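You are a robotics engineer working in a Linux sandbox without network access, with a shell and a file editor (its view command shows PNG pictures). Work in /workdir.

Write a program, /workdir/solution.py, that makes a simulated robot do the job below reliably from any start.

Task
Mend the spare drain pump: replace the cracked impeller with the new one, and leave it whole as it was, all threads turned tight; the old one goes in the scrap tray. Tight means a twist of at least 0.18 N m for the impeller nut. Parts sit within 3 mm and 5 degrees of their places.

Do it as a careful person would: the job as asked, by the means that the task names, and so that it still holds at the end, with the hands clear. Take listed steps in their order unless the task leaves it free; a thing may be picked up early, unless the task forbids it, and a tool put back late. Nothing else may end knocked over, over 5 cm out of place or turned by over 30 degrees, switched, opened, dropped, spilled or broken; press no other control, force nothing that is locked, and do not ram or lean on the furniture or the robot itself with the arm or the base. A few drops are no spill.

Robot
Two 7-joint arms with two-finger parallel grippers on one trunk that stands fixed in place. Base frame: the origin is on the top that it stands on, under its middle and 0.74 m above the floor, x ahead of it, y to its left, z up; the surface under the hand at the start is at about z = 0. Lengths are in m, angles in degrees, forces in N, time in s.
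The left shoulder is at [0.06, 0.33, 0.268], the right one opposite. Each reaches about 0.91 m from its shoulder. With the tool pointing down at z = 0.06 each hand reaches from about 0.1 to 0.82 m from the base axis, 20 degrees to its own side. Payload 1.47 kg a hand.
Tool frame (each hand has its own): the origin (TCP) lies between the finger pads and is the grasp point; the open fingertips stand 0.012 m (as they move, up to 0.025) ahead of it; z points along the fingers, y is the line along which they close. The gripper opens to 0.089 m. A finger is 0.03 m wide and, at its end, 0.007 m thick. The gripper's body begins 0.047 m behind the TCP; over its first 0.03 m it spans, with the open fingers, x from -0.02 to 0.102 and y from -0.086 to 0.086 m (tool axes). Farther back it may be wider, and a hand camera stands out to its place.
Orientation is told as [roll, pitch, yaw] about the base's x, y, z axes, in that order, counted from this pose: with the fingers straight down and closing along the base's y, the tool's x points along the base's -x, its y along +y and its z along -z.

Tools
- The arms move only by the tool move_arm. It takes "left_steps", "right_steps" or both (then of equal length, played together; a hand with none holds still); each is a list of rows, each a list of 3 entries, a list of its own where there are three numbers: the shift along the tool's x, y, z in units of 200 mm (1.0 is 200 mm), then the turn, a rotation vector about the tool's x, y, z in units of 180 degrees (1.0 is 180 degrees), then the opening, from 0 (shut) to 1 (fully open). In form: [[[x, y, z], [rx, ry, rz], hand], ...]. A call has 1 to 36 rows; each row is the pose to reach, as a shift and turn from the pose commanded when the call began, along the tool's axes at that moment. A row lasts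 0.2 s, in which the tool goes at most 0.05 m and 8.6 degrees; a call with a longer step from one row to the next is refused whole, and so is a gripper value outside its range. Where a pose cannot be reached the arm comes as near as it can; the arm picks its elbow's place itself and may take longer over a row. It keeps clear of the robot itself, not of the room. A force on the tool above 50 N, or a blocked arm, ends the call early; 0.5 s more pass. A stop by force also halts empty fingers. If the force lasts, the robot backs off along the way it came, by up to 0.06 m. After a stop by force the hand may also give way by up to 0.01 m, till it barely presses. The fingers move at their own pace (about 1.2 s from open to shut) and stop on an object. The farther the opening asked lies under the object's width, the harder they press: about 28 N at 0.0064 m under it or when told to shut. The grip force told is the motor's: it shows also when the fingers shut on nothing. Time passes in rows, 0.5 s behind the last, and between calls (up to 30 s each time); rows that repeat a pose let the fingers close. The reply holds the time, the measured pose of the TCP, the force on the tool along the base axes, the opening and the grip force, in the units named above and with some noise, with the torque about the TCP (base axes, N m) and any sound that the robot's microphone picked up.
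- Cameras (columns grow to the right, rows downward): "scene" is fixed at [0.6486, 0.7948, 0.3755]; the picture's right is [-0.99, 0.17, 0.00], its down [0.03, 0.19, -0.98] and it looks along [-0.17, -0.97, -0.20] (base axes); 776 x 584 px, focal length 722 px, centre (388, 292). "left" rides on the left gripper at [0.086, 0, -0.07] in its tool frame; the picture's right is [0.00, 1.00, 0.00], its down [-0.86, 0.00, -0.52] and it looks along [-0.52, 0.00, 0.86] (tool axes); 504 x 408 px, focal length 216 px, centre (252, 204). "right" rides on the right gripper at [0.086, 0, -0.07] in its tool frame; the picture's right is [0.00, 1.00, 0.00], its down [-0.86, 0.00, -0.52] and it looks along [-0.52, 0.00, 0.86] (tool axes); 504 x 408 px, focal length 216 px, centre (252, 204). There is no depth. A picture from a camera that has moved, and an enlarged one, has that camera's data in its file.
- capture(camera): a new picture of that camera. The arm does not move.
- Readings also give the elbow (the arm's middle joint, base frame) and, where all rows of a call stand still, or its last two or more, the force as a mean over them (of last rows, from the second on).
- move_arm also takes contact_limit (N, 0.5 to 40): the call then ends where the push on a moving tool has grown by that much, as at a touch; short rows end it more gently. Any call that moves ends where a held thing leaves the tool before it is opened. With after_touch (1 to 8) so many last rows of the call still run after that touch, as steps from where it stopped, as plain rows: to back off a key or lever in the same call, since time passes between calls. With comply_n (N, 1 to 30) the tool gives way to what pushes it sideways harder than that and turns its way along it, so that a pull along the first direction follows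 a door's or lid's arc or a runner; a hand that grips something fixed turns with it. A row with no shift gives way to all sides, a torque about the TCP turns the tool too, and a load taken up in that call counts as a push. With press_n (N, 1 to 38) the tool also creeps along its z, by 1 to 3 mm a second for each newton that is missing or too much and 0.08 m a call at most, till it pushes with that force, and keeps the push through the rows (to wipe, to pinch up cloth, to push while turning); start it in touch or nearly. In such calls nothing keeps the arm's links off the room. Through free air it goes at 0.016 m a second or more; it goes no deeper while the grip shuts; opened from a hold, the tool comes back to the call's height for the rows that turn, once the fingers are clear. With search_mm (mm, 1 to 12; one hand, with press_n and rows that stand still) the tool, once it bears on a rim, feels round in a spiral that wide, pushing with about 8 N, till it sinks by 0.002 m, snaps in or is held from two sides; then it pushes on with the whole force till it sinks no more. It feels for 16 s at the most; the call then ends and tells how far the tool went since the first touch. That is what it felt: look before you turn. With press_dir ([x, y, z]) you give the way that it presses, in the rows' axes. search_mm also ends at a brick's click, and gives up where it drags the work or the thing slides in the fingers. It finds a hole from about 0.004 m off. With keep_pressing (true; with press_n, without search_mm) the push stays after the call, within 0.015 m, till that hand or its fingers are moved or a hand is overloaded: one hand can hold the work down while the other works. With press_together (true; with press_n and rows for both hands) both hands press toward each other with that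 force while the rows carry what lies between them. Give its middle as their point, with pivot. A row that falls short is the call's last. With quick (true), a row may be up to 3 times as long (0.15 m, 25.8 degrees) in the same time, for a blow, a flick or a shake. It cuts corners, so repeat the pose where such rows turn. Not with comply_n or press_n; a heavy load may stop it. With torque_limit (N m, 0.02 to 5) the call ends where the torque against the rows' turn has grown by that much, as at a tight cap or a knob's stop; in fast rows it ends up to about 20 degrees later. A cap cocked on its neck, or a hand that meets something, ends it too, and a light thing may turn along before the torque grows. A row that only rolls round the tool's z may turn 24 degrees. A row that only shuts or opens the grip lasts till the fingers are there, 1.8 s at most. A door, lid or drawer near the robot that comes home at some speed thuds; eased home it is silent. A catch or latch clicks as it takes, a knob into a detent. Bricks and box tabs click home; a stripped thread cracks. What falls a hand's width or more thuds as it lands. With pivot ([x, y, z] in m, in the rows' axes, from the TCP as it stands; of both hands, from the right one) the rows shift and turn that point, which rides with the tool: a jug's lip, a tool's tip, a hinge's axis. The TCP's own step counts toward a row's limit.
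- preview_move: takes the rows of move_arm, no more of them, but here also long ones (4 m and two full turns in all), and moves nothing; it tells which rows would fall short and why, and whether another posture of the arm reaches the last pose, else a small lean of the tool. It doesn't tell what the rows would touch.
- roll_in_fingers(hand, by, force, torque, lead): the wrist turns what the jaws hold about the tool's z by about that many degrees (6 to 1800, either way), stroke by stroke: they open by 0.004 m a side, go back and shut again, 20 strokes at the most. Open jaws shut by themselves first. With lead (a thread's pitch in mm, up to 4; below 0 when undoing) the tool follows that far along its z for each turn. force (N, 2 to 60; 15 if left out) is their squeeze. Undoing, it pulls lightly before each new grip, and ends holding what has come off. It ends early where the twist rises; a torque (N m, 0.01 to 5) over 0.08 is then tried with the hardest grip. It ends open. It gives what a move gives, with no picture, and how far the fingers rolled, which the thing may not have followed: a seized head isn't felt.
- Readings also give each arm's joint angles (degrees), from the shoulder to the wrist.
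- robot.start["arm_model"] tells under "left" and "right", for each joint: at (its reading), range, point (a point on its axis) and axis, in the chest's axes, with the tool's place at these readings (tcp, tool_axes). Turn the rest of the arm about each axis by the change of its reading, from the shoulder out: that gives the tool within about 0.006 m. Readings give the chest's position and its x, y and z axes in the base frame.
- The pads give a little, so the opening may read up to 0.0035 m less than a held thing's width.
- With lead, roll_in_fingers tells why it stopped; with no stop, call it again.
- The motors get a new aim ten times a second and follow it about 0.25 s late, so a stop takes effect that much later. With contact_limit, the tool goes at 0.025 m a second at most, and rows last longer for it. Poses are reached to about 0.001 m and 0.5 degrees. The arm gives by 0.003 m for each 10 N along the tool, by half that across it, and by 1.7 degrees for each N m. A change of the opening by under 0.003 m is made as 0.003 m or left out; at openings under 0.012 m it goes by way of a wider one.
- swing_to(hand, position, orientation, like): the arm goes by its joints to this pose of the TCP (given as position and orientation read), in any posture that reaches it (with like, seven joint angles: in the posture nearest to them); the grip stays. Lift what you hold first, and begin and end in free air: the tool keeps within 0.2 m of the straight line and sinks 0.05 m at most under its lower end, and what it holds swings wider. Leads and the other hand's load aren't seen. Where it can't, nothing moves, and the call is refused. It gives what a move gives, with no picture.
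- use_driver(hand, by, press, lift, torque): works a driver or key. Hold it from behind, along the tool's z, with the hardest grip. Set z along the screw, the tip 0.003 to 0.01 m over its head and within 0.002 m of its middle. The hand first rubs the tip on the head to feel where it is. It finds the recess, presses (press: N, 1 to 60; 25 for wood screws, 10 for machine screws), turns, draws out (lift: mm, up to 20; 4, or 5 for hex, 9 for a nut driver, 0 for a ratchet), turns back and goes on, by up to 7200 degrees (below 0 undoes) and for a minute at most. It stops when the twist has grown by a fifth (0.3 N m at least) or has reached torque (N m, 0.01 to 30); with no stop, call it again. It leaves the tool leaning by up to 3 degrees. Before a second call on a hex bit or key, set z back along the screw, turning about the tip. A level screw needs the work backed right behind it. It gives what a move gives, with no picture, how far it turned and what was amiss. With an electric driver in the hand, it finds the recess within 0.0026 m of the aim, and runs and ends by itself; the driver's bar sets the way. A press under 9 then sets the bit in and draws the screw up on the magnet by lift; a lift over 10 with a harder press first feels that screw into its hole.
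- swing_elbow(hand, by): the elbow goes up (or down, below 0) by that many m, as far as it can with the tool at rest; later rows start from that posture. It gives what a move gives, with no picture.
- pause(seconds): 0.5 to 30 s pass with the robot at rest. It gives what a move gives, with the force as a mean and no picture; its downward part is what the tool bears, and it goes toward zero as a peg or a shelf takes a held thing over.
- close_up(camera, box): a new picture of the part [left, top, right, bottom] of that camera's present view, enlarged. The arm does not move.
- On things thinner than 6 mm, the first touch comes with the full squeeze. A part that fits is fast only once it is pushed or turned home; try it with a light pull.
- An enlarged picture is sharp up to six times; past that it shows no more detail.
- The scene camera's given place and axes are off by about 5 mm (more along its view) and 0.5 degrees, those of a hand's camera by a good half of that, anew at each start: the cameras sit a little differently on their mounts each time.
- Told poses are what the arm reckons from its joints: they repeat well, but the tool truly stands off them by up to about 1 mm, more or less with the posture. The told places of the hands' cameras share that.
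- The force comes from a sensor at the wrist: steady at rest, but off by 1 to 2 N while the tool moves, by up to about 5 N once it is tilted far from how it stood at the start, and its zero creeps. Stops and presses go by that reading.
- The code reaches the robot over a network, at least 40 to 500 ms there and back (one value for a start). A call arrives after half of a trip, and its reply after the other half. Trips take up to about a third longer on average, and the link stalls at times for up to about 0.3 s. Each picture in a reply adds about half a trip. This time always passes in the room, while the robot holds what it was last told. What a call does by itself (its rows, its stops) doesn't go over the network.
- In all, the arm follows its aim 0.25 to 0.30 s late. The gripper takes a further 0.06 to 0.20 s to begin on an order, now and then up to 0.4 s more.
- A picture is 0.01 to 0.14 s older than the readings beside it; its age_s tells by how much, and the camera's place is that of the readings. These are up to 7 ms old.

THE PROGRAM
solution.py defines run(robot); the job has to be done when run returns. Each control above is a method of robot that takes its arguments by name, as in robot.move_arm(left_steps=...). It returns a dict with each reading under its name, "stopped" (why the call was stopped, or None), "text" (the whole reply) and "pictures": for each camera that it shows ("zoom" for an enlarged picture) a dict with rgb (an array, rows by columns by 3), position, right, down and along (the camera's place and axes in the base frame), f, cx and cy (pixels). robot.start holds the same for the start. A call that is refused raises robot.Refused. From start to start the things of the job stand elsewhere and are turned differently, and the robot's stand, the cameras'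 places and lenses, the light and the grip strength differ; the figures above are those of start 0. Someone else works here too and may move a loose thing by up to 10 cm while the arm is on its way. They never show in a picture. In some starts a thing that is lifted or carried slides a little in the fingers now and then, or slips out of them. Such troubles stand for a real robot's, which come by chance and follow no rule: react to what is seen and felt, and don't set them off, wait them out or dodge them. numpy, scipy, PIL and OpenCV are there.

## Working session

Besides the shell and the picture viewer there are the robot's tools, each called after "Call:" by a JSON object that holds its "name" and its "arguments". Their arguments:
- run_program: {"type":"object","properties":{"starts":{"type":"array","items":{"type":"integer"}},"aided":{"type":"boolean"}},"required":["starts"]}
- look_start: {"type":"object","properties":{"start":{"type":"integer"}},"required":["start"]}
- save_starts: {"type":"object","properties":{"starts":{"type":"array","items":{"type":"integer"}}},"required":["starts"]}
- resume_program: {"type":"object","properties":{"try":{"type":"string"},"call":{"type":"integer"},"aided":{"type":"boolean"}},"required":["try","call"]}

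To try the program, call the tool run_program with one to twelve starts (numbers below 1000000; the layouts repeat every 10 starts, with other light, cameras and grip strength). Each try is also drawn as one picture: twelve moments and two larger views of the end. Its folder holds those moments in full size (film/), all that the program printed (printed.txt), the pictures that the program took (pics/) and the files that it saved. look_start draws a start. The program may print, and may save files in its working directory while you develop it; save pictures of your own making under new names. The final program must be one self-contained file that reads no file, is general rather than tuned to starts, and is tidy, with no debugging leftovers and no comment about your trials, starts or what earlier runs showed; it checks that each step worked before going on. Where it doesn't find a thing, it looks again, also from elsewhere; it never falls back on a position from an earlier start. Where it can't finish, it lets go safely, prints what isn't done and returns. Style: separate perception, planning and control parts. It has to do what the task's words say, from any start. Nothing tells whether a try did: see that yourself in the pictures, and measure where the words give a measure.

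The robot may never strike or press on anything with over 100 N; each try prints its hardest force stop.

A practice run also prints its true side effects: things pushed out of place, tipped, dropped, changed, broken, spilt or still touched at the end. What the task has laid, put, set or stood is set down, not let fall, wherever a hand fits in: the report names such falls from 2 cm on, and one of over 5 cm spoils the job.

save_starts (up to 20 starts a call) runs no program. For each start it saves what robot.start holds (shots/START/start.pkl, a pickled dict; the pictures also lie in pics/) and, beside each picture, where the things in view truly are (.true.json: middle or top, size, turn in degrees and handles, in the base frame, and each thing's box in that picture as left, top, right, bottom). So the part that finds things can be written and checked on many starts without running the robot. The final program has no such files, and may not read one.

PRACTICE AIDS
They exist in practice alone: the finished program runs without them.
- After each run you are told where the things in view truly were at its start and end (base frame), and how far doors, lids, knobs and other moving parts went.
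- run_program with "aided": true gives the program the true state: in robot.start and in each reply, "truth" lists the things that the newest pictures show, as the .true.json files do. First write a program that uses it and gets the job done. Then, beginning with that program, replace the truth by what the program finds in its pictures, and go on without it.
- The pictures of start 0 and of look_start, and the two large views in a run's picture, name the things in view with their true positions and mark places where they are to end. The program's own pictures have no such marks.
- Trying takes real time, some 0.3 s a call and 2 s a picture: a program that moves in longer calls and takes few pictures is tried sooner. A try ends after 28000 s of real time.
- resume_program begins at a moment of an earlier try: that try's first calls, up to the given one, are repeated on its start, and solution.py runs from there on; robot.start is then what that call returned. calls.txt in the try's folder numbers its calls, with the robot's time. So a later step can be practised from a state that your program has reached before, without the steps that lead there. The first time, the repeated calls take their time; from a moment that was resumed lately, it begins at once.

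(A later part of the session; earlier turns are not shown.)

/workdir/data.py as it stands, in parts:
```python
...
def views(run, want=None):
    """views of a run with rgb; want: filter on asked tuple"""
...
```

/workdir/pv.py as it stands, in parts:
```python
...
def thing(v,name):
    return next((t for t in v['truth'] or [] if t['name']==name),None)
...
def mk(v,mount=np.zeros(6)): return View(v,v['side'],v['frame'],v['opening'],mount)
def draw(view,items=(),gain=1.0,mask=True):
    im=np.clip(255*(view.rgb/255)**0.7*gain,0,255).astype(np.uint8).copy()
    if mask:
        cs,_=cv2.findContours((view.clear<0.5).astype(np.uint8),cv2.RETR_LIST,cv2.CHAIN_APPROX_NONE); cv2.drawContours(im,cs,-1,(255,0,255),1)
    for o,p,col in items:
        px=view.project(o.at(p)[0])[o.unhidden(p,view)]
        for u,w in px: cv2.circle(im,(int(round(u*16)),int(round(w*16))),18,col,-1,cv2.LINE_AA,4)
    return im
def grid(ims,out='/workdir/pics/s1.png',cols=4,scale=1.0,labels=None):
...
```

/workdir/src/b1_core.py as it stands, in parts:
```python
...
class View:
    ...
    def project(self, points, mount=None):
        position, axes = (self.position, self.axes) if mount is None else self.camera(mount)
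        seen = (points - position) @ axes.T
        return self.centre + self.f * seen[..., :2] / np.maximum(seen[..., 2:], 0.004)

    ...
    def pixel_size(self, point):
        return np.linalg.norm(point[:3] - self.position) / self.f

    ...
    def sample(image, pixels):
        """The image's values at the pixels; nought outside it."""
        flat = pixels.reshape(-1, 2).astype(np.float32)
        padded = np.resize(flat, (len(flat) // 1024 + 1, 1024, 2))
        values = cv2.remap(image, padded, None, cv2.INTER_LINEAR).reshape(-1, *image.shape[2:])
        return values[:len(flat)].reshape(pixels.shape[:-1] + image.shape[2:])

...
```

```bash
cd /workdir && cat src/b1_core.py
```

```text
# ======================================================================================
# Perception: pictures, and outlines fitted to their edges
# ======================================================================================

def corners(*ranges):
    return np.array(list(product(*ranges)))


def hand_shapes(opening):
    """Convex pieces of the hand that its own camera sees, as points in the tool frame."""
    tip, half = tip_reach(opening), opening / 2
    shapes = [corners((-0.03, 0.022), (-0.06, 0.06), (-0.049, -0.06))]
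    for side in (-1, 1):
        finger = np.vstack([corners((-0.013, 0.013), (half + 0.0003, half + 0.008), (tip,)),
                            corners((-0.014, 0.014), (half + 0.0003, half + 0.013), (tip - 0.05,))])
        link = np.vstack([corners((-0.013, 0.013), (half + 0.002, half + 0.02), (tip - 0.036,)),
                          corners((-0.013, 0.013), (0.02 + half / 2, 0.036 + half), (-0.055,))])
        shapes += [finger * [1, side, 1], link * [1, side, 1]]
    return shapes


class View:
    """A picture with its camera. The mount is how far the camera truly stands off its told place."""

    def __init__(self, picture, side, frame, opening, mount):
        self.side, self.frame = side, frame
        self.rgb = np.asarray(picture["rgb"], np.float32)
        self.f, self.centre = float(picture["f"]), np.array([picture["cx"], picture["cy"]], float) - 0.5
        self.told = np.array(picture["position"], float), np.array([picture[k] for k in ("right", "down", "along")], float)
        self.position, self.axes = self.camera(mount)
        self.clear = np.ones(self.rgb.shape[:2], np.float32)
        self.fields = {}
        for shape in hand_shapes(opening):
            self.hide(frame[0] + shape @ frame[1].T)

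    def camera(self, mount):
        position, axes = self.told
        return position + mount[:3] @ axes, Rotation.from_rotvec(mount[3:]).as_matrix() @ axes

    def project(self, points, mount=None):
        position, axes = (self.position, self.axes) if mount is None else self.camera(mount)
        seen = (points - position) @ axes.T
        return self.centre + self.f * seen[..., :2] / np.maximum(seen[..., 2:], 0.004)

    def hide(self, points):
        """Leave a convex thing out of account, as far as it lies ahead of the camera."""
        depth = (points - self.position) @ self.axes[2] - 0.01
        ahead = depth > 0
        share = depth[ahead, None] / (depth[ahead, None] - depth[~ahead])
        cuts = points[ahead, None] + share[..., None] * (points[~ahead] - points[ahead, None])
        if ahead.any():
            pixels = self.project(np.vstack([points[ahead], cuts.reshape(-1, 3)]))
            cv2.fillConvexPoly(self.clear, cv2.convexHull(np.clip(pixels, -30000, 30000).astype(np.int32)), 0.0)
            self.fields.clear()

    def pixel_size(self, point):
        return np.linalg.norm(point[:3] - self.position) / self.f

    @staticmethod
    def sample(image, pixels):
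        """The image's values at the pixels; nought outside it."""
        flat = pixels.reshape(-1, 2).astype(np.float32)
        padded = np.resize(flat, (len(flat) // 1024 + 1, 1024, 2))
        values = cv2.remap(image, padded, None, cv2.INTER_LINEAR).reshape(-1, *image.shape[2:])
        return values[:len(flat)].reshape(pixels.shape[:-1] + image.shape[2:])

    def colours(self, points):
        """(log of red over green, log of green over blue, log of green) at the points; NaN where they don't show."""
        pixels = self.project(points)
        red, green, blue = np.moveaxis(np.log(self.sample(self.rgb, pixels) + 8), -1, 0)
        shown = self.sample(self.clear, pixels) > 0.99
        return np.where(shown[..., None], np.stack([red - green, green - blue, green], axis=-1), np.nan)

    def edges(self, blur):
        """For each pixel, how clear an edge there is (0 to 1) and twice the angle of its normal, as a vector."""
        if blur not in self.fields:
            smooth = cv2.GaussianBlur(np.log(self.rgb + 15), (0, 0), blur)
            slope = cv2.Sobel(smooth, cv2.CV_32F, 1, 0, ksize=1) + 1j * cv2.Sobel(smooth, cv2.CV_32F, 0, 1, ksize=1)
            power = (np.abs(slope) ** 2).sum(axis=2)
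            around = cv2.GaussianBlur(np.minimum(power, 30 * np.median(power)), (0, 0), 2 * blur)
            field = (slope ** 2).sum(axis=2) / (power + around + 2 * np.median(power) + 1e-6) * self.clear
            self.fields[blur] = np.dstack([field.real, field.imag]).astype(np.float32)
        return self.fields[blur]

    def edges_on(self, points, blur):
        """The edges as they would lie on a level plane through the points: complex numbers, by the base's axes."""
        pixels = self.project(points)
        field = self.sample(self.edges(blur), pixels)
        field = field[..., 0] + 1j * field[..., 1]
        normal = np.sqrt(field)
        rays = points - self.position
        depth = rays @ self.axes[2]
        across = normal.real[..., None] * self.axes[0, :2] + normal.imag[..., None] * self.axes[1, :2]
        tilt = (normal.real * (rays @ self.axes[0]) + normal.imag * (rays @ self.axes[1])) / np.maximum(depth, 0.004)
        level = (across - tilt[..., None] * self.axes[2, :2]) @ [1, 1j]
        return np.abs(field) * level ** 2 / (np.abs(level) ** 2 + 1e-12) * (depth > 0.004)

    def find_edges(self, pixels, normals, reach):
        """Along each normal, the offset of the likeliest edge within reach, and how clear it is (0 to 1)."""
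        scale = max(1, round(reach / 4))
        if ("smooth", scale) not in self.fields:
            smooth = cv2.GaussianBlur(self.rgb, (0, 0), 0.8 * scale)
            self.fields["smooth", scale] = smooth, np.median(np.linalg.norm(smooth[scale:] - smooth[:-scale], axis=2))
        smooth, grain = self.fields["smooth", scale]
        offsets = scale * np.arange(-np.ceil(2 * reach / scale) - 2, np.ceil(2 * reach / scale) + 3) / 2
        grid = pixels[:, None, None] + offsets[:, None, None] * normals[:, None, None] \
            + scale * np.array([-2.0, 0.0, 2.0])[:, None] * (normals[:, ::-1] * [1, -1])[:, None, None]
        profile = self.sample(smooth, grid).mean(axis=2)
        slope = np.linalg.norm(profile[:, 2:] - profile[:, :-2], axis=2)
        faint = 0.02 * (profile[:, 1:-1].mean(axis=2) + 25) + 1.5 * grain
        clearness = (slope ** 2 / (slope ** 2 + faint ** 2))[:, 1:-1]
        before, here, after = slope[:, :-2], slope[:, 1:-1], slope[:, 2:]
        merit = clearness * ((here > before) & (here >= after)) * np.exp(-(offsets[2:-2] / reach) ** 2)
        best = np.arange(len(pixels)), merit.argmax(axis=1)
        shift = (before - after)[best] / (4 * np.minimum((before + after - 2 * here)[best], -1e-6))
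        seen = self.sample(self.clear, grid[:, [0, len(offsets) // 2, -1], 1]).min(axis=1) > 0.99
        return offsets[2:-2][best[1]] + scale * np.clip(shift, -0.25, 0.25), clearness[best] * (merit[best] > 0), seen


def ring(radius, z, count=48):
    """A curve is rows of (point, direction along it)."""
    return np.array([[*(radius * heading(a)), z, *heading(a + 90), 0.0] for a in np.arange(count) * 360.0 / count])


def line(start, end, count):
    start, end = np.array(start, float), np.array(end, float)
    way = (end - start) / np.linalg.norm(end - start)
    return np.array([[*(start + (end - start) * (k + 0.5) / count), *way] for k in range(count)])


def flank(radius, low, high):
    """Lines along a cylinder; those that a camera grazes show as its sides."""
    return np.vstack([line((*(radius * heading(a)), low), (*(radius * heading(a)), high), 6) for a in range(0, 360, 12)])


def oblong(x, y, z, count, inset=0.0):
    """The sides of a level rectangle, less a piece at each corner."""
    return np.vstack([line((s * x / 2, inset - y / 2, z), (s * x / 2, y / 2 - inset, z), count) for s in (-1, 1)]
                     + [line((inset - x / 2, s * y / 2, z), (x / 2 - inset, s * y / 2, z), count) for s in (-1, 1)])


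def shifted(curve, x, y=0.0, z=0.0):
    return curve + [x, y, z, 0, 0, 0]


def turned(curve, angle):
    return (curve.reshape(-1, 3) @ turn("z", angle).T).reshape(-1, 6)


class Outline:
    """The edges of a thing, and the round bodies (radius, low, high) that may hide some of them.

    Both are given in the thing's own frame, which may be laid over by axes and origin."""

    def __init__(self, curves, bodies=(), axes=np.eye(3), origin=np.zeros(3)):
        self.own, self.bodies, self.axes, self.origin = np.vstack(curves), bodies, axes, origin
        self.on_flank = self.own[:, 5] > 0.9
        self.curve = shifted((self.own.reshape(-1, 3) @ axes.T).reshape(-1, 6), *origin)

    def at(self, place):
        axes = stance(place)
        return place[:3] + self.curve[:, :3] @ axes.T, self.curve[:, 3:] @ axes.T

    def unhidden(self, place, view):
        points = self.own[:, :3]
        rays = ((view.position - place[:3]) @ stance(place) - self.origin) @ self.axes - points
        nearest = -(points[:, :2] * rays[:, :2]).sum(axis=1) / (rays[:, :2] ** 2).sum(axis=1)
        shown = ~self.on_flank | (np.abs(nearest) * np.linalg.norm(rays[:, :2], axis=1) < 0.105 * np.linalg.norm(points[:, :2], axis=1))
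        for radius, low, high in self.bodies:
            span = np.sort((np.array([[low + 0.0005], [high - 0.0005]]) - points[:, 2]) / rays[:, 2], axis=0)
            share = np.clip(nearest, np.maximum(span[0], 0), span[1])
            shown &= (span[1] < 0) | (np.linalg.norm(points[:, :2] + share[:, None] * rays[:, :2], axis=1) > radius - 0.0001)
        return shown

    def cast(self, place, view):
        """The edges that show at a place, cast along the lines of sight on a level plane through their middle."""
        points, ways = (rows[self.unhidden(place, view)] for rows in self.at(place))
        rays = np.array([points, points + 1e-4 * ways]) - view.position
        flat, ahead = view.position + rays * rays[0, :, 2].mean() / rays[..., 2:]
        return Outline([np.hstack([flat - place[:3], (ahead - flat) / np.linalg.norm(ahead - flat, axis=1, keepdims=True)])])

    def match(self, place, view, reach):
        """For the points that show: their numbers, the edge pixels found for them, the normals there, and weights."""
        points, ways = self.at(place)
        pixels = view.project(points)
        normals = (view.project(points + 1e-4 * ways) - pixels)[:, ::-1] * [1, -1]
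        normals /= np.linalg.norm(normals, axis=1, keepdims=True) + 1e-12
        offsets, clearness, seen = view.find_edges(pixels, normals, reach)
        shown = np.flatnonzero(seen & self.unhidden(place, view))
        return shown, (pixels + offsets[:, None] * normals)[shown], normals[shown], clearness[shown]

    def misses(self, place, view, match, mount=None):
        shown, pixels, normals, _ = match
        return ((view.project(self.at(place)[0][shown], mount) - pixels) * normals).sum(axis=1)

    def support(self, place, view):
        """How well the edges that show lie on edges of the picture, from 0 to 1."""
        match = self.match(place, view, 3.0)
        slack = max(1.0, 0.0003 / view.pixel_size(place))
        agreed = match[3] * np.exp(-(self.misses(place, view, match) / slack) ** 2 / 2)
        return float(agreed.sum() / max(len(agreed), 0.35 * np.sum(~self.on_flank)))

    def fit(self, view, guess, spread, reach):
        """The place near the guess at which the outline lies best on the edges; spread is how far it may be off."""
        free = np.flatnonzero(spread)

        def placed(steps):
            return guess + np.bincount(free, steps * spread[free], len(guess))

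        steps = np.zeros(len(free))
        for span in np.geomspace(max(3.0, reach / view.pixel_size(guess)), 2.0, 5):
            match = self.match(placed(steps), view, span)
            steps = solve(lambda steps: self.misses(placed(steps), view, match) / (0.5 * span), steps, match[3])
        return placed(steps)

    def vote(self, views, guess, spread, reach):
        """Let each view find the outline near the guess; gives the support of the better half, and their mean place."""
        fits = [self.fit(view, guess, spread, reach) for view in views]
        supports = np.array([self.support(place, view) for place, view in zip(fits, views)])
        return np.sort(supports)[len(views) // 2:][-4:].mean(), np.average(fits, axis=0, weights=supports ** 4 + 1e-9)

    def candidates(self, views, middle, span, cell, yaws, count, tilts=((),)):
        """The places on a level grid round the middle at which the outline meets most edges."""
        def edges(points):
            return sum(view.edges_on(points, max(1.0, round(0.9 * cell / view.pixel_size(middle)))) for view in views)

        weights = ((self.curve[:, 3:5] @ [1j, -1]) ** 2).astype(np.complex64)
        return [place for _, place in sweep(self.curve[:, :3], weights, edges, middle, span, cell, yaws, count, tilts)]


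def sweep(points, weights, field, middle, span, cell, yaws, count, tilts=((),)):
    """Slide, turn and tilt the points over a level grid; gives the highest weighted sums of the field at them, with their places.

    Complex weights and values stand for edges, by twice the angle of their normal."""
    counts = np.round(np.broadcast_to(span, 2) / cell).astype(int)
    rim = int(np.linalg.norm(points, axis=1).max() / cell) + 2
    axes = [middle[k] + cell * np.arange(-counts[k] - rim, counts[k] + rim + 1) for k in (0, 1)]
    grid = np.stack(np.meshgrid(*axes, [middle[2]], indexing="ij"), axis=-1)[:, :, 0]
    layer = lru_cache(None)(lambda level: field(grid + UP * level * cell))
    stances = np.array([[yaw, *tilt] for yaw, tilt in product(yaws, tilts)])
    scores = np.zeros((len(stances), *(2 * counts + 1)), np.float32)
    for score, angles in zip(scores, stances):
        spin = np.exp(-2j * np.radians(angles[0])) if np.iscomplexobj(weights) else 1.0
        cells = np.round(points @ stance([0, 0, 0, *angles]).T / cell).astype(int) + [rim, rim, 0]
        for (i, j, level), weight in zip(cells.tolist(), np.conj(weights) * spin):
            score += (weight * layer(level)[i:i + score.shape[0], j:j + score.shape[1]]).real
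    inner, best, found = grid[rim:-rim, rim:-rim], scores.max(axis=0), []
    while len(found) < count and best.max() > 0:
        at = np.unravel_index(best.argmax(), best.shape)
        found.append((best[at], np.append(inner[at], stances[scores[:, at[0], at[1]].argmax()])))
        best[np.linalg.norm(inner - inner[at], axis=2) < 4 * cell] = 0
    return found


def solve(misses, steps, weights):
    """Robust least squares: the steps, each expected within about 1 of nought, that make the misses least."""
    for _ in range(3):
        now = misses(steps)
        slopes = np.column_stack([misses(steps + 1e-3 * unit) - now for unit in np.eye(len(steps))]) / 1e-3
        weighted = slopes.T * (0.3 * weights / (1 + now ** 2) ** 2)
        steps = steps - np.linalg.solve(weighted @ slopes + np.eye(len(steps)), weighted @ now + steps)
    return steps
```

```bash
cd /workdir && cat src/b2_eyes.py
```

```text
# ======================================================================================
# Perception: the things of the job
# ======================================================================================

def vane_edges():
    rows, winding = [], 2300.0      # degrees for each m of radius
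    for radius, side in product(np.linspace(0.018, 0.036, 5), (-1, 1)):
        angle = 90 + winding * (radius - 0.0384)
        course = angle + np.degrees(np.arctan(radius * np.radians(winding)))
        rows.append([*(radius * heading(angle) + side * 0.0014 * heading(course + 90)), 0.015, *heading(course), 0.0])
    return np.vstack([turned(np.array(rows), angle) for angle in range(0, 360, 60)])


def column_points(place, radius, height):
    return place[:3] + np.vstack([ring(radius, z, 12)[:, :3] for z in (0, height)])


def leaflet_sheet(margin, count=12):
    """Points round the leaflet's slanting sheet, so far outside its edges."""
    depth, length, height = LEAFLET_SIZE
    foot, top = np.array([depth / 2, 0, 0]), np.array([-0.054, 0, height])
    slope = np.linalg.norm(top - foot)
    return (foot + top) / 2 + oblong(slope + 2 * margin, length + 2 * margin, 0, count)[:, :2] @ [(top - foot) / slope, [0, 1, 0]]


def mean_colours(views, points):
    colours = np.array([view.colours(points) for view in views])
    return np.nansum(colours, axis=0) / np.maximum(np.isfinite(colours).sum(axis=0), 1e-9)


def paleness(views, points):
    return np.clip(mean_colours(views, points) @ PALE, 3.8, 5.2)


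def yellow_spots(view, middle, span, cell, count):
    """The places round the middle at which something as small as the nut is yellower than what shows round it."""
    def yellowness(points):
        return np.clip(np.nan_to_num(view.colours(points) @ YELLOW), 0.15, 0.5)

    points = np.vstack([ring(radius, 0.011, 12)[:, :3] for radius in (0.004, 0.010, 0.02, 0.025)])
    return sweep(points, np.repeat([1.0, -1.0], 24) / 24, yellowness, middle, span, cell, [0.0], count)


def bright_lines(views, grid):
    """For each point of a grid, how clearly it lies on or beside a thin, bright line (0 to 1)."""
    total = count = 0.0
    for view in views:
        light = view.colours(grid)[..., 2].astype(np.float32)
        lines = cv2.morphologyEx(np.nan_to_num(light, nan=9.0), cv2.MORPH_TOPHAT, np.ones((5, 5)))
        total = total + cv2.GaussianBlur(cv2.dilate(np.minimum(lines / 0.25, 1) * np.isfinite(light), np.ones((3, 3))), (0, 0), 0.8)
        count = count + np.isfinite(light)
    return total / np.maximum(count, min(len(views), 3))


def best_bearing(views, middle, distance, hue):
    """The bearing from the middle at which the colour has most of a hue, and how much that is."""
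    angles = np.arange(0.0, 360.0, 1.5)
    amounts = mean_colours(views, middle[:3] + distance * np.column_stack([*heading(angles), 0 * angles])) @ hue
    amounts = uniform_filter1d(amounts, 11, mode="wrap")
    return angles[amounts.argmax()], amounts.max()


RED, YELLOW, BLUE, PALE = np.array([[1.0, -0.8, 0.0], [-1.0, 1.0, 0.0], [-1.0, -1.0, 0.0], [-1.5, -2.5, 1.0]])
SHADE_FREE = np.array([[4.0, 4.0, 1.0], [4.0, -4.0, 0.0]]).T     # two measures of a colour that shadows hardly change

TAB = shifted(oblong(0.0105, 0.0204, 0.0052, 5, 0.001), 0.0598)
HUB_HOLE = oblong(0.0084, 0.0124, 0.0243, 7, 0.0008)
IMPELLER_OUTLINE = Outline([ring(0.040, 0.004), ring(0.0129, 0.0237, 30), vane_edges(), HUB_HOLE], [(0.0129, 0, 0.0237)])
DISC_OUTLINE = Outline([ring(0.040, 0.024), ring(0.040, 0.020, 30), HUB_HOLE], [(0.040, 0.020, 0.024)])
OUTLINES = {STRAINER: Outline([ring(0.0702, 0.0311, 72), ring(0.0192, 0.0477, 36), ring(0.0201, 0.0328, 24)], [(0.020, 0.031, 0.0477)]),
            PLATE: Outline([ring(0.0576, 0.005, 60), ring(0.0177, 0.0252, 36), ring(0.0215, 0.0251, 24)], [(0.022, 0, 0.025)]),
            NUT: Outline([ring(0.0033, 0.0151, 24), ring(0.0121, 0.0151, 30), ring(0.0128, 0.014, 30)]),
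            OLD_IMPELLER: IMPELLER_OUTLINE, NEW_IMPELLER: IMPELLER_OUTLINE,
            UPTURNED_STRAINER: Outline([ring(0.0702, 0.048, 60), ring(0.0665, 0.048, 60), ring(0.0702, 0.017, 36)], [(0.0702, 0.017, 0.048)]),
            UPTURNED_PLATE: Outline([ring(0.0576, 0.025, 60), ring(0.0177, 0.025, 48), ring(0.0576, 0.020, 36)], [(0.0576, 0.020, 0.025)]),
            UPTURNED_NUT: Outline([ring(0.0033, 0.015, 24), ring(0.008, 0.015, 30), ring(0.0126, 0.0105, 30), ring(0.0126, 0.001, 24)], [(0.0126, 0.001, 0.0105)]),
            LYING_NUT: Outline([ring(0.0033, 0, 12), ring(0.008, 0, 24), ring(0.013, 0.0042, 36), ring(0.013, 0.0146, 36), ring(0.0033, 0.015, 12),
                                flank(0.013, 0.005, 0.014)], [(0.008, 0, 0.0042), (0.013, 0.0042, 0.0146)], turn("y", -90), [0.0095, 0, 0.013]),
            UPTURNED_OLD: DISC_OUTLINE, UPTURNED_NEW: DISC_OUTLINE}
SEATED_OUTLINES = {STRAINER: OUTLINES[STRAINER],
                   PLATE: Outline([OUTLINES[PLATE].curve, TAB, shifted(OUTLINES[NUT].curve[:54], 0, 0, NUT.seat - PLATE.seat)], OUTLINES[PLATE].bodies)}
BOARD_OUTLINE = Outline([oblong(*BOARD_SIZE, 16)], [(0.07, 0.02, 0.17)])
TRAY_OUTLINE = Outline([oblong(*np.subtract(TRAY_SIZE, [wall, wall, 0]), 14, 0.012) for wall in (0.0, 0.005)])
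BENCH_MIDDLE, BENCH_SPAN = np.array([0.34, 0.0, 0.0]), (0.46, 0.6)
MOUNT_SPREAD = np.array([0.003, 0.003, 0.003, 0.005, 0.005, 0.005])
LOOSE = np.array([0.003, 0.003, 0.005, 3.0, 3.0, 3.0])
LEVEL = [(0.0, 0.0)]
LEANING = [tuple(tilt * heading(angle)) for tilt, step in ((13, 60), (26, 30)) for angle in range(0, 360, step)]
LIKELY, CERTAIN = 0.5, 0.65
ROUGH = np.array([0.005, 0.005, 0.002, 4.0])


def has_colour_of(part, place, views):
    radius, z = (0.0115, 0.006) if part.upright is NUT else (0.65 * part.radius, (part.height if part.fallen else part.boss) / 2)
    inside = place[:3] + ring(radius, z, 36)[:, :3] @ stance(place).T
    if part is LYING_NUT:
        inside = 0.75 * OUTLINES[part].at(place)[0] + 0.25 * (place[:3] + UP * part.radius)
    colours = np.concatenate([view.colours(inside) for view in views])
    if np.isnan(colours).all():
        return False
    red, yellow, light = np.nanmedian(colours, axis=0)
    return {STRAINER: abs(red) < 0.27 and abs(yellow) < 0.27 and light < 5.2,
            PLATE: abs(red) < 0.27 and abs(yellow) < 0.3,
            NUT: np.nanpercentile(colours @ YELLOW, 30 if part is LYING_NUT else 85) > 0.31,
            OLD_IMPELLER: red - yellow / 2 > 0.08,
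            NEW_IMPELLER: red - yellow / 2 < 0.08 and yellow > 0.0}[part.upright]


def tab_bearing(place, view):
    """The way that the inlet plate's red tab points, if all of it shows."""
    angles = np.arange(0.0, 360.0, 0.5)
    redness = view.colours(place[:3] + ring(0.0612, 0.0026, len(angles))[:, :3] @ stance(place).T) @ RED
    middle = angles[uniform_filter1d(np.nan_to_num(redness), 38, mode="wrap").argmax()]
    offsets = wrap(angles - middle)
    near = np.abs(offsets) < 20
    tab = offsets[near & (redness > max(0.2, 0.5 * np.nanmedian(np.append(redness[np.abs(offsets) < 6], 0))))]
    if len(tab) < 30 or len(tab) > 64 or np.isnan(redness[(offsets > tab.min() - 2) & (offsets < tab.max() + 2)]).any():
        return None
    return place[3] + wrap(middle + tab.mean())


class Eyes:
    """Finds the things in the hand cameras' pictures, and notes them on the bench."""

    def __init__(self, bench):
        self.bench = bench
        self.mounts = {side: np.zeros(6) for side in ("left", "right")}
        self.sightings = []

    def view(self, picture, side, frame, opening):
        return View(picture, side, frame, opening, self.mounts[side])

    # ---- the workplace

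    def survey(self, views):
        """Find what the job needs; false if some of it does not show."""
        bench = self.bench
        bench.pump = self.find_pump(views)
        if bench.pump is None:
            return False
        bench.leaflet = self.find_leaflet(views)
        for view in views:
            self.hide_furniture(view)
        bench.tray = best_of(self.trays(views, BENCH_MIDDLE, BENCH_SPAN), 0.25)
        outline = OUTLINES[NEW_IMPELLER]
        votes = [outline.vote(views, place, ROUGH, 0.005)
                 for place in outline.candidates(views, BENCH_MIDDLE, BENCH_SPAN, 0.003, np.arange(0.0, 60.0, 10.0), 6)]
        impeller = best_of([vote for vote in votes if has_colour_of(NEW_IMPELLER, vote[1], views)], 0.5)
        if bench.tray is None or impeller is None:
            return False
        bench.places[NEW_IMPELLER] = impeller * [1, 1, 0, 1]
        bench.room = self.find_room(views)
        return True

    def find_pump(self, views):
        """The strainer gives its axis, and the blue outlet the way that it faces."""
        outline, votes = OUTLINES[STRAINER], []
        for place in outline.candidates(views, BENCH_MIDDLE + UP * STRAINER.seat, BENCH_SPAN, 0.005, [0.0], 4):
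            support, place = outline.vote(views, place, ROUGH, 0.008)
            angle, blueness = best_bearing(views, [*place[:2], OUTLET[2]], OUTLET[0], BLUE)
            votes.append((support * (blueness > 0.04), np.array([*place[:2], 0.0, angle - OUTLET[1]])))
        pump = best_of(votes, 0.4)
        if pump is not None:
            turns = [BOARD_OUTLINE.vote(views, pump + [0, 0, 0, angle], ROUGH, 0.006) for angle in (-10, -5, 0, 5, 10, 15)]
            pump[3] = best_of(turns, -1.0)[3]
        return pump

    def find_leaflet(self, views):
        """Its paper is paler than what shows round it."""
        border = np.vstack([leaflet_sheet(-0.008), leaflet_sheet(0.012)])
        weights = np.repeat([2.0, -2.0], len(border) // 2) / len(border)
        return best_of(sweep(border, weights, partial(paleness, views), BENCH_MIDDLE, BENCH_SPAN, 0.007, np.arange(0.0, 360.0, 3.0), 1), 0.2)

    def hide_pump(self, view):
        pump = self.bench.pump
        view.hide(column_points(pump, 0.075, 0.176))
        view.hide(np.vstack([column_points(np.append(xy, 0.11), 0.017, OUTLET[2] - 0.11) for xy in (pump[:2], self.bench.outlet())]))

    def hide_furniture(self, view, margin=0.008):
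        self.hide_pump(view)
        if self.bench.leaflet is not None:
            view.hide(self.bench.leaflet[:3] + leaflet_sheet(margin, 30) @ turn("z", self.bench.leaflet[3]).T)

    @staticmethod
    def trays(views, middle, span):
        """Where the tray may stand: its rim is a thin, bright line."""
        rings = [oblong(0.128 + margin, 0.148 + margin, TRAY_SIZE[2], 14, 0.004)[:, :3] for margin in (0, 0.03, -0.06)]
        weights = np.repeat([1.0, -0.5, -0.5], len(rings[0])) / len(rings[0])
        return sweep(np.vstack(rings), weights, partial(bright_lines, views), middle, span, 0.0025, np.arange(0.0, 180.0, 2.5), 4)

    def find_tray(self, view):
        """See, from above its known place, where the tray stands by now."""
        self.hide_furniture(view)
        guesses = [self.bench.tray] + [place for score, place in self.trays([view], self.bench.tray, 0.12) if score > 0.2]
        self.bench.tray = best_of([TRAY_OUTLINE.vote([view], guess, ROUGH * [1, 1, 0, 1], 0.003) for guess in guesses], -1.0)

    def find_room(self, views):
        """The bare top is what looks like the top round the tray and the new impeller."""
        cell = 0.005
        axes = [BENCH_MIDDLE[k] + np.arange(-BENCH_SPAN[k], BENCH_SPAN[k], cell) for k in (0, 1)]
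        grid = np.stack(np.meshgrid(*axes, [0.0], indexing="ij"), axis=-1)[:, :, 0]
        known = np.vstack([self.bench.tray[:3] + ring(0.12, 0)[:, :3], self.bench.places[NEW_IMPELLER][:3] + ring(0.06, 0)[:, :3]])
        votes = np.zeros(grid.shape[:2])
        for side in self.mounts:
            own = [view for view in views if view.side == side]
            usual = np.nanmedian(np.vstack([view.colours(known) for view in own] + [[0.05, 0.04, 4.6]]) @ SHADE_FREE, axis=0)
            for view in own:
                unlike = np.abs(view.colours(grid) @ SHADE_FREE - usual).max(axis=2)
                votes += 1.0 * (unlike < 0.5) - 0.7 * (unlike > 0.5)
        for place, size in ((self.bench.tray, TRAY_SIZE), (self.bench.pump, BOARD_SIZE)):
            votes[is_within(grid, place, size)] = 0
        bare = cv2.medianBlur((votes > 0).astype(np.uint8), 3)
        room = cell * cv2.distanceTransform(np.pad(bare, 1), cv2.DIST_L2, 5)[1:-1, 1:-1]
        return np.dstack([grid[..., :2], room])[::3, ::3].reshape(-1, 3)

    # ---- the parts

    def sight_pump(self, part, views):
        """From views all round a seated part, work out the pump's axis and where the camera truly stands."""
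        pump, outline, side = self.bench.pump, SEATED_OUTLINES[part], views[0].side
        place = np.array([*pump[:2], part.seat, pump[3]])
        if part is PLATE:
            place[3] = best_bearing(views, place + [0, 0, 0.005, 0], 0.06, RED)[0]
        sightings = list(self.sightings)
        for view in views:
            fit = best_of(self.fits_near(part, view, place, 0.02, (0, -0.005, 0.005, -0.01, 0.01)), 0.38)
            if fit is not None:
                fit = outline.fit(view, np.append(fit[:3], self.facing(part, fit, view)), LOOSE[:4], 0.002)
                sightings.append((part, view, outline.match(fit, view, 2.0)))
        if len(sightings) < len(self.sightings) + 3:
            raise Trouble(f"the {part.name} can't be made out on the pump")

        def misses(steps, scale):
            mount, shift = steps[:6] * MOUNT_SPREAD, steps[6:] * [0.01, 0.01, 3.0, 0.01, 0.01]
            places = {part: place + [*shift[:2], 0, shift[2] * (part is PLATE)]}
            other = np.array([*pump[:2] + shift[3:], STRAINER.seat, pump[3]])
            return np.concatenate([SEATED_OUTLINES[seen].misses(places.get(seen, other), view, match, mount) / scale
                                   for seen, view, match in sightings])

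        steps, weights = np.zeros(11), np.concatenate([match[3] for _, _, match in sightings])
        for scale in (30.0, 8.0, 3.0, 1.5):
            steps = solve(partial(misses, scale=scale), steps, weights)
        self.sightings, self.mounts[side] = sightings, steps[:6] * MOUNT_SPREAD
        pump += [*0.01 * steps[6:8], 0, (wrap(place[3] - pump[3]) + 3.0 * steps[8]) * (part is PLATE)]
        self.bench.places[part] = np.array([*pump[:2], part.seat, pump[3]])

    def settle(self, part, view, start):
        """(support, place with its tilts) for a part near a start. It must have its colour, and can't be sunk in the top or the hub."""
        outline = OUTLINES[part]
        place = outline.fit(view, start, LOOSE * [1, 1, 1, 2, 0, 0] if part is LYING_NUT else LOOSE, part.radius / 15)
        sunk = -place[2] + np.radians(tilt_of(place)) * part.radius / (3 if part.fallen else 1) > 0.003 + 0.025 * np.linalg.norm(place[:3] - view.position)
        if part.upright is NUT and self.bench.in_pump(place):
            sunk = place[2] < NUT.seat - 0.003 and np.linalg.norm(place[:2] - self.bench.pump[:2]) < 0.016
        return outline.support(place, view) * (not sunk and has_colour_of(part, place, [view])), place

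    def fits_near(self, part, view, guess, span, rises, turns=90.0, tilts=LEVEL):
        """The fits of a part within span of a guess, and at one of the rises above it."""
        outline, fits = OUTLINES[part], []
        yaws = guess[3] + (np.zeros(1) if part.period == 360 else np.arange(-turns, turns, 4.0 if tilts is LEVEL else 10.0))
        cell = max(part.radius / 50, 0.0005, 1.2 * view.pixel_size(guess))
        for rise in rises[::3] if part is LYING_NUT else rises:
            middle = guess[:3] + UP * rise
            if part is LYING_NUT:
                starts = [place + [0, 0, 0, yaw, 0, 0] for yaw in range(0, 360, 12)
                          for place in outline.cast(np.append(middle, yaw), view).candidates([view], middle, span, cell, [0.0], 2, LEVEL)]
            else:
                starts = outline.candidates([view], middle, span, cell, yaws, 2, tilts)
            fits += [self.settle(part, view, start) for start in starts]
            if best_of(fits, CERTAIN) is not None:
                break
        return fits

    def leaning_fits(self, part, view, guess, fits):
        """Try a part at all tilts, then nudge the best fit about while that betters it."""
        fits = fits + self.fits_near(part, view, guess, 0.018, (0.008, 0.018, 0.028, -0.002), tilts=LEANING)
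        for _ in range(3):
            best = best_of(fits, 0.3)
            if best is not None:
                sight = best[:3] - view.position
                fits += [self.settle(part, view, best + [*share * sight, 0, *np.multiply(tilt, 0.5)])
                         for share in (0, -0.03, 0.03) for tilt in LEVEL + LEANING[:6]]
        return fits

    def suspects(self, part, view):
        """Where in a whole view a part may lie, in the pump or round it; the likeliest first."""
        def votes(middle, span, count):
            if part is NUT:
                return [(3 * score, place) for score, place in yellow_spots(view, middle, span, 0.004, count) if score > 0.03]
            found = []
            for way in part.ways:
                yaws = np.zeros(1) if way.period == 360 or way.fallen else np.arange(0.0, 60.0, 10.0)
                for place in OUTLINES[way].candidates([view], middle, span, 0.003, yaws, count, LEVEL):
                    support, place = OUTLINES[way].vote([view], place, np.append(ROUGH, [5.0, 5.0]), 0.007)
                    if support > 0.25 and has_colour_of(way, place, [view]):
                        found.append((support, place))
            return found

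        found = [vote for level in (part.seat, CASING_TOP + 0.004) for vote in votes(self.bench.pump[:3] + UP * level, 0.07, 1)]
        self.hide_furniture(view, -0.03)
        for other, place in self.bench.places.items() if part is not NUT else ():
            view.hide(column_points(place, other.radius, other.height / 2))
        found += votes(BENCH_MIDDLE + UP * 0.003, BENCH_SPAN, 12)
        places = []
        for _, place in sorted(found, key=lambda vote: -vote[0]):
            if all(np.linalg.norm(place[:3] - other[:3]) > 0.012 for other in places):
                places.append(place[:4])
        return places

    def measure(self, ways, view, guess):
        """From a close-up of a part near a guess: (support, (the way in which it stands, its exact place))."""
        if guess[2] < 0.1:
            self.hide_pump(view)
        fits = {way: self.fits_near(way, view, guess, 0.018, (0, 0.006, -0.006, 0.012, 0.018, 0.025, -0.012)) for way in ways}
        if best_of(sum(fits.values(), []), CERTAIN) is None:
            fits.update({way: self.leaning_fits(way, view, guess, fits[way]) for way in ways if way is not LYING_NUT})
        votes = [(support - 0.003 * max(tilt_of(place) - 3, 0), way, place) for way in ways for support, place in fits[way]]
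        support, part, place = max(votes, key=lambda vote: vote[0], default=(0.0, ways[0], guess))
        sight, level = place[:3] - view.position, self.bench.level_under(part, place)
        if abs(place[2] - level) < (0.035 if part is LYING_NUT else 0.023) * np.linalg.norm(sight) and tilt_of(place) < 4.0:
            place = np.append(place[:3] + sight * (level - place[2]) / sight[2], place[3])
            place = OUTLINES[part].fit(view, place, ROUGH * [1, 1, 0, 1], 0.001)
        return support, (part, np.array([*place[:3], self.facing(part, place, view), *place[4:]]))

    def in_hand(self, hold, view):
        """How the part sits in the fingers now; it may have slid along them, and swung between them."""
        position, axes = view.frame
        part, yaw = hold.part, bearing(axes[:, 1]) - 90
        guess = np.append(position + axes @ hold.offset, yaw + hold.yaw)
        place = best_of(self.fits_near(part, view, guess, 0.006, (0, -0.004, -0.008, -0.012), 20.0), 0.38)
        if place is None or np.linalg.norm(place[:3] - guess[:3]) > 0.016:
            return None
        lean = lean_against(place, axes)
        if abs(lean - hold.lean) < 3.0:
            lean, place = hold.lean, OUTLINES[part].fit(view, place[:4], LOOSE[:4], 0.001)
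        offset = axes.T @ (place[:3] - position) * [1, 0, 1]
        if abs(offset[0] - hold.offset[0]) < 0.002:
            offset[0] = (offset[0] + hold.offset[0]) / 2
        return Hold(part, offset, self.facing(part, place, view) - yaw, lean)

    @staticmethod
    def facing(part, place, view):
        angle = tab_bearing(place, view) if part is PLATE else None
        return place[3] if angle is None else angle


def best_of(votes, least):
    """What has the most support, if that is enough."""
    support, choice = max(votes, key=lambda vote: vote[0], default=(0.0, None))
    return choice if support > least else None
```

```bash
cd /workdir && cat pv.py data.py | head -80; ls runs/033_start54/pics | sed -n '1,3p;60,70p'
```

```text
import numpy as np, cv2, data
from PIL import Image
exec(open('/workdir/src/a_common.py').read()); exec(open('/workdir/src/b1_core.py').read())
import os
if os.path.exists('/workdir/src/b2_eyes.py'): exec(open('/workdir/src/b2_eyes.py').read())
np.set_printoptions(precision=4,suppress=True,linewidth=170)
PARTS={p.name:p for p in (STRAINER,PLATE,NUT,OLD_IMPELLER,NEW_IMPELLER)}
NAMES = {STRAINER: 'pump strainer', PLATE: 'inlet plate', NUT: 'impeller nut', OLD_IMPELLER: 'cracked impeller', NEW_IMPELLER: 'new impeller'}
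def thing(v,name):
    return next((t for t in v['truth'] or [] if t['name']==name),None)
def true_place(v,part):
    t=thing(v,NAMES[part])
    if t is None: return None
    p=np.array([*t['centre'][:2], sum(t['foot_top_z'])/2-part.height/2, t['yaw']-90.0])
    if part is PLATE: p[:2]-=0.0045*heading(p[3])
    return p
def mk(v,mount=np.zeros(6)): return View(v,v['side'],v['frame'],v['opening'],mount)
def draw(view,items=(),gain=1.0,mask=True):
    im=np.clip(255*(view.rgb/255)**0.7*gain,0,255).astype(np.uint8).copy()
    if mask:
        cs,_=cv2.findContours((view.clear<0.5).astype(np.uint8),cv2.RETR_LIST,cv2.CHAIN_APPROX_NONE); cv2.drawContours(im,cs,-1,(255,0,255),1)
    for o,p,col in items:
        px=view.project(o.at(p)[0])[o.unhidden(p,view)]
        for u,w in px: cv2.circle(im,(int(round(u*16)),int(round(w*16))),18,col,-1,cv2.LINE_AA,4)
    return im
def grid(ims,out='/workdir/pics/s1.png',cols=4,scale=1.0,labels=None):
    ims=[cv2.resize(i,None,fx=scale,fy=scale,interpolation=cv2.INTER_AREA) for i in ims]
    h=max(i.shape[0] for i in ims); w=max(i.shape[1] for i in ims)
    S=np.zeros((h*((len(ims)+cols-1)//cols),w*cols,3),np.uint8)
    for k,i in enumerate(ims):
        if labels: cv2.putText(i,labels[k],(3,13),0,0.42,(255,255,0),1,cv2.LINE_AA)
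        S[k//cols*h:k//cols*h+i.shape[0],k%cols*w:k%cols*w+i.shape[1]]=i
    Image.fromarray(S).save(out)
import pickle, glob, json, os, numpy as np
from PIL import Image
def runs(): return sorted(d for d in glob.glob('/workdir/runs/*') if os.path.exists(d+'/views.pkl') and os.path.getsize(d+'/views.pkl')>3000)
def views(run, want=None):
    """views of a run with rgb; want: filter on asked tuple"""
    run = run if run.startswith('/') else '/workdir/runs/'+run
    V=pickle.load(open(run+'/views.pkl','rb'))
    files=sorted(f for f in glob.glob(run+'/pics/*.png') if not os.path.basename(f).startswith('000'))
    assert len(files)==len(V),(run,len(files),len(V))
    out=[]
    for v,f in zip(V,files):
        v['file']=f; v['run']=os.path.basename(run)
        if want is None or any(want(a) for a in v['asked']):
            v['rgb']=np.array(Image.open(f).convert('RGB')); out.append(v)
    return out
000_left.json
000_left.png
000_right.json
111_zoom.png
145_zoom.json
145_zoom.png
148_zoom.json
148_zoom.png
155_zoom.json
155_zoom.png
162_zoom.json
162_zoom.png
165_left.json
165_left.png
```

```bash
cd /workdir && cat > t40.py <<'E'
from pv import *
ims=[];lab=[]
for run in ('033_start54','033_start50'):
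    V=data.views(run, lambda a:a[0] in('locate','measure') and 'new' in a[1])
    got=[]
    for v in V:
        t=thing(v,'new impeller')
        if not t or t['tilt']<60: continue
        vw=mk(v,v['mount']); p=np.array(t['centre'])*[1,1,0]+[0,0,.04]; px=vw.project(p); r=0.07/vw.pixel_size(p)
        h,w=vw.rgb.shape[:2]
        if 0<px[0]<w and 0<px[1]<h and vw.sample(vw.clear,px[None])[0]>.5: got.append((r,v,vw,px,t))
    print(run,len(got)); print(got[0][4])
    for r,v,vw,px,t in sorted(got,key=lambda g:-g[0])[:8:2]+got[:4]:
        im=draw(vw,mask=False); M=np.array([[150/r,0,150-px[0]*150/r],[0,150/r,150-px[1]*150/r]])
        ims.append(cv2.warpAffine(im,M,(300,300),flags=cv2.INTER_CUBIC)); lab.append(f"{run[-2:]} {v['n']} {t['tilt']}")
grid(ims,cols=4,labels=lab)
E
python3 t40.py
```

```text
033_start54 23
{'name': 'new impeller', 'centre': [0.088, -0.198, -0.007], 'size': [0.08, 0.08, 0.024], 'yaw': -86.0, 'tilt': 89, 'foot_top_z': [-0.062, 0.048]}
033_start50 92
{'name': 'new impeller', 'centre': [0.441, 0.021, -0.005], 'size': [0.08, 0.08, 0.024], 'yaw': 93.0, 'tilt': 85, 'foot_top_z': [-0.061, 0.05]}
```

View /workdir/pics/s1.png

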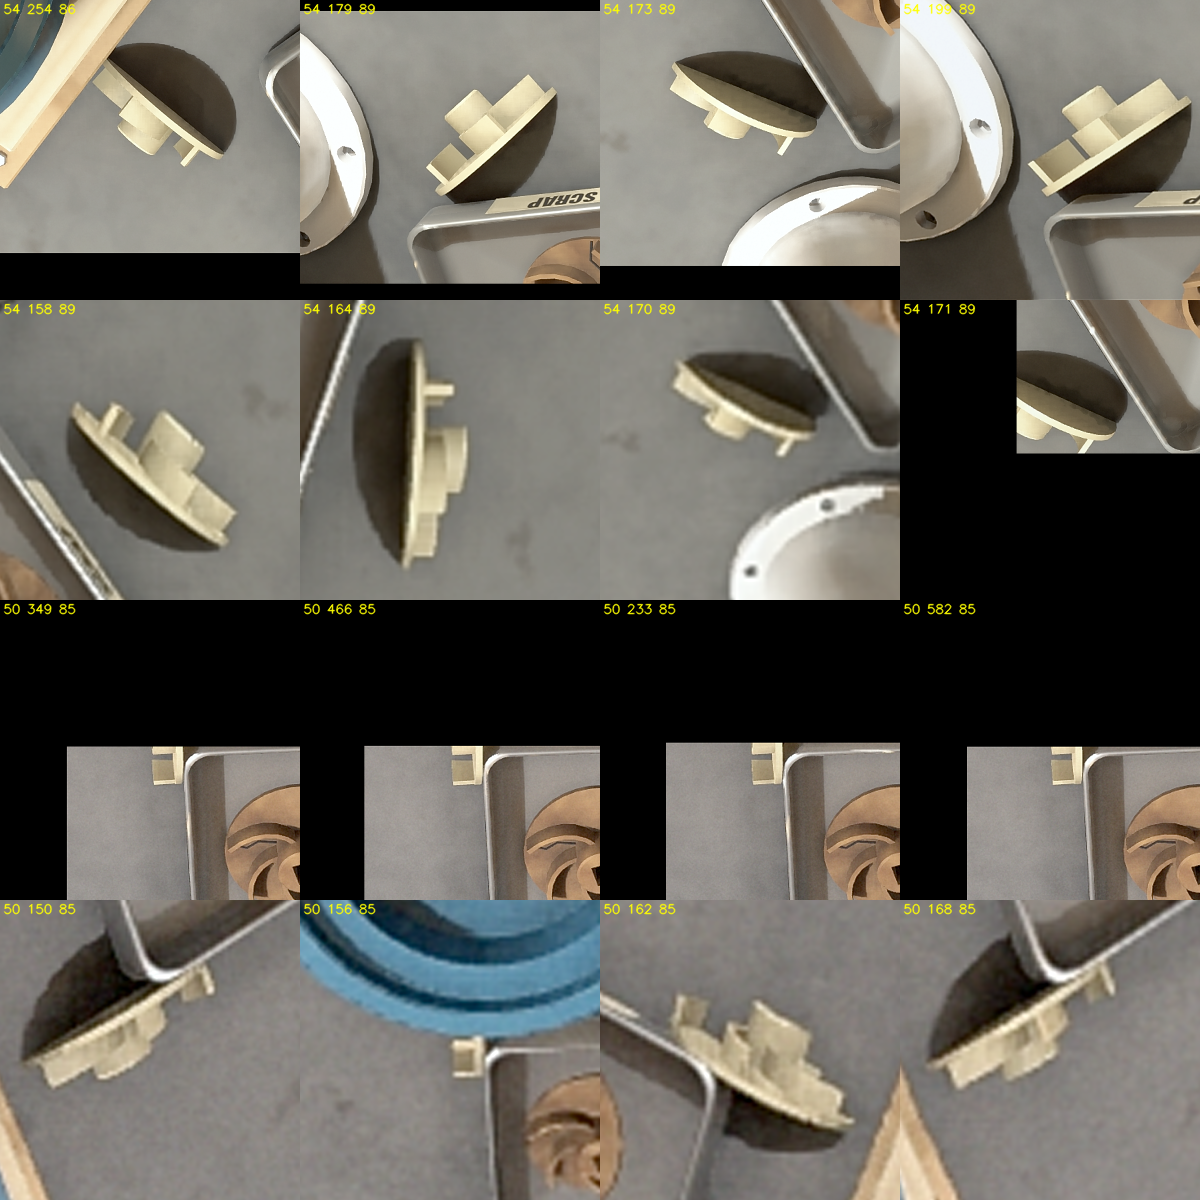

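```bash
cd /workdir && grep -c turn_over runs/03*/log.txt runs/02[6-9]*/log.txt 2>/dev/null | grep -v ':0'; ls runs/033_start60; for s in 60 51 54; do echo == $s; grep -A12 "Trouble: the .* slipped" runs/033_start$s/log.txt | grep -E "Trouble|measure" | cut -c1-150 | head -14; done
```

```text
runs/033_start51/log.txt:14
runs/028_start61/log.txt:14
calls.txt
film
film.png
log.txt
pics
printed.txt
solution.py
views.pkl
== 60
Trouble: the new impeller slipped from the fingers.
      measure new impeller [ 0.4784  0.007   0.0069 81.7002 -9.3844  0.12  ] 0.83 err [-0.6 -0.   0.7] -0.3 tilt 9
      measure new impeller [ 0.4784  0.0079  0.0066 81.7884 -8.6548  0.0912] 0.79 err [-0.6  0.7  0.5] -0.2 tilt 9
Trouble: the inlet plate slipped from the fingers.
      measure inlet plate [  0.5255  -0.2224   0.0089 329.4638   1.0398   9.0812] 0.79 err [ 1.4 -0.9  0.3] -0.5 tilt 9
      measure inlet plate [  0.5248  -0.2222   0.0101 329.4659   1.3038   9.1552] 0.78 err [ 0.7 -0.7  1.4] -0.5 tilt 9
== 51
Trouble: the inlet plate slipped from the fingers.
      measure upturned inlet plate [  0.3383   0.0264   0.0011 257.3389  -1.7335 -12.3982] 0.66 err [ 1.6 -1.2 -2.7] -121.7 tilt 168
      measure upturned inlet plate [  0.3408   0.0283   0.0035 257.332   -1.3012 -12.0543] 0.67 err [ 4.2  0.6 -0.3] -121.7 tilt 168
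Trouble: the new impeller slipped from the fingers.
      measure upturned new impeller [  0.027    0.5535   0.     128.4433] 0.26 err [2532.  2697.5  712. ] 1.4 tilt 90
      measure upturned new impeller [ 0.0618  0.5075  0.0122 26.8913  6.4006 12.2532] 0.29 err [3463.3 3169.2  751.9] -42.1 tilt 0
      measure upturned new impeller [ 0.09    0.441   0.0211  0.388   1.0093 -0.2786] 0.25 err [3488.9 3103.8  761.1] -68.6 tilt 0
      measure upturned new impeller [ 0.2287 -0.0949  0.004  96.853 ] 0.24 err [3627.7 2568.1  744. ] 27.9 tilt 0
      measure upturned new impeller [ 0.073   0.2932  0.     40.5495] 0.25 err [3472.  2956.2  740. ] -28.5 tilt 0
      measure new impeller [ 0.0466  0.4835  0.     94.5146] 0.22 err [3445.6 3146.5  740. ] 25.5 tilt 0
== 54
Trouble: the inlet plate slipped from the fingers.
      measure inlet plate [  0.2603   0.0922   0.0282 182.8874   6.4975 -14.4516] 0.8 err [-0.3 -0.5  0.2] -0.1 tilt 16
      measure inlet plate [  0.2602   0.0921   0.0286 182.6365   6.0545 -14.2331] 0.84 err [-0.3 -0.5  0.7] -0.4 tilt 16
Trouble: the new impeller slipped from the fingers.
      measure upturned new impeller [  0.5799   0.4033   0.     182.6919] 0.37 err [491.9 602.3  19. ] -2.3 tilt 89
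      measure upturned new impeller [ -0.      -0.0211   0.0223  95.4211 -31.578    0.2571] 0.42 err [-89.  186.2  39.5] 89.4 tilt 89
      measure upturned new impeller [  0.5798   0.4116   0.     177.3669] 0.36 err [489.8 615.6  19. ] -10.6 tilt 89
      measure upturned new impeller [ -0.0881   0.3967   0.0013 186.2381 -12.4261   0.9037] 0.37 err [-178.9  606.2   20.1] -3.8 tilt 89
      measure upturned new impeller [-0.0825  0.3944  0.0096 35.7956 11.7299 -1.0332] 0.34 err [-174.7  601.    28.4] 24.8 tilt 89
      measure upturned new impeller [-0.056   0.4389  0.     55.9006] 0.33 err [-149.   648.9   19. ] 43.9 tilt 89
      measure upturned new impeller [  0.1791  -0.2255   0.004  163.7647] 0.31 err [ 84.1 -12.5  23. ] -30.2 tilt 89
```

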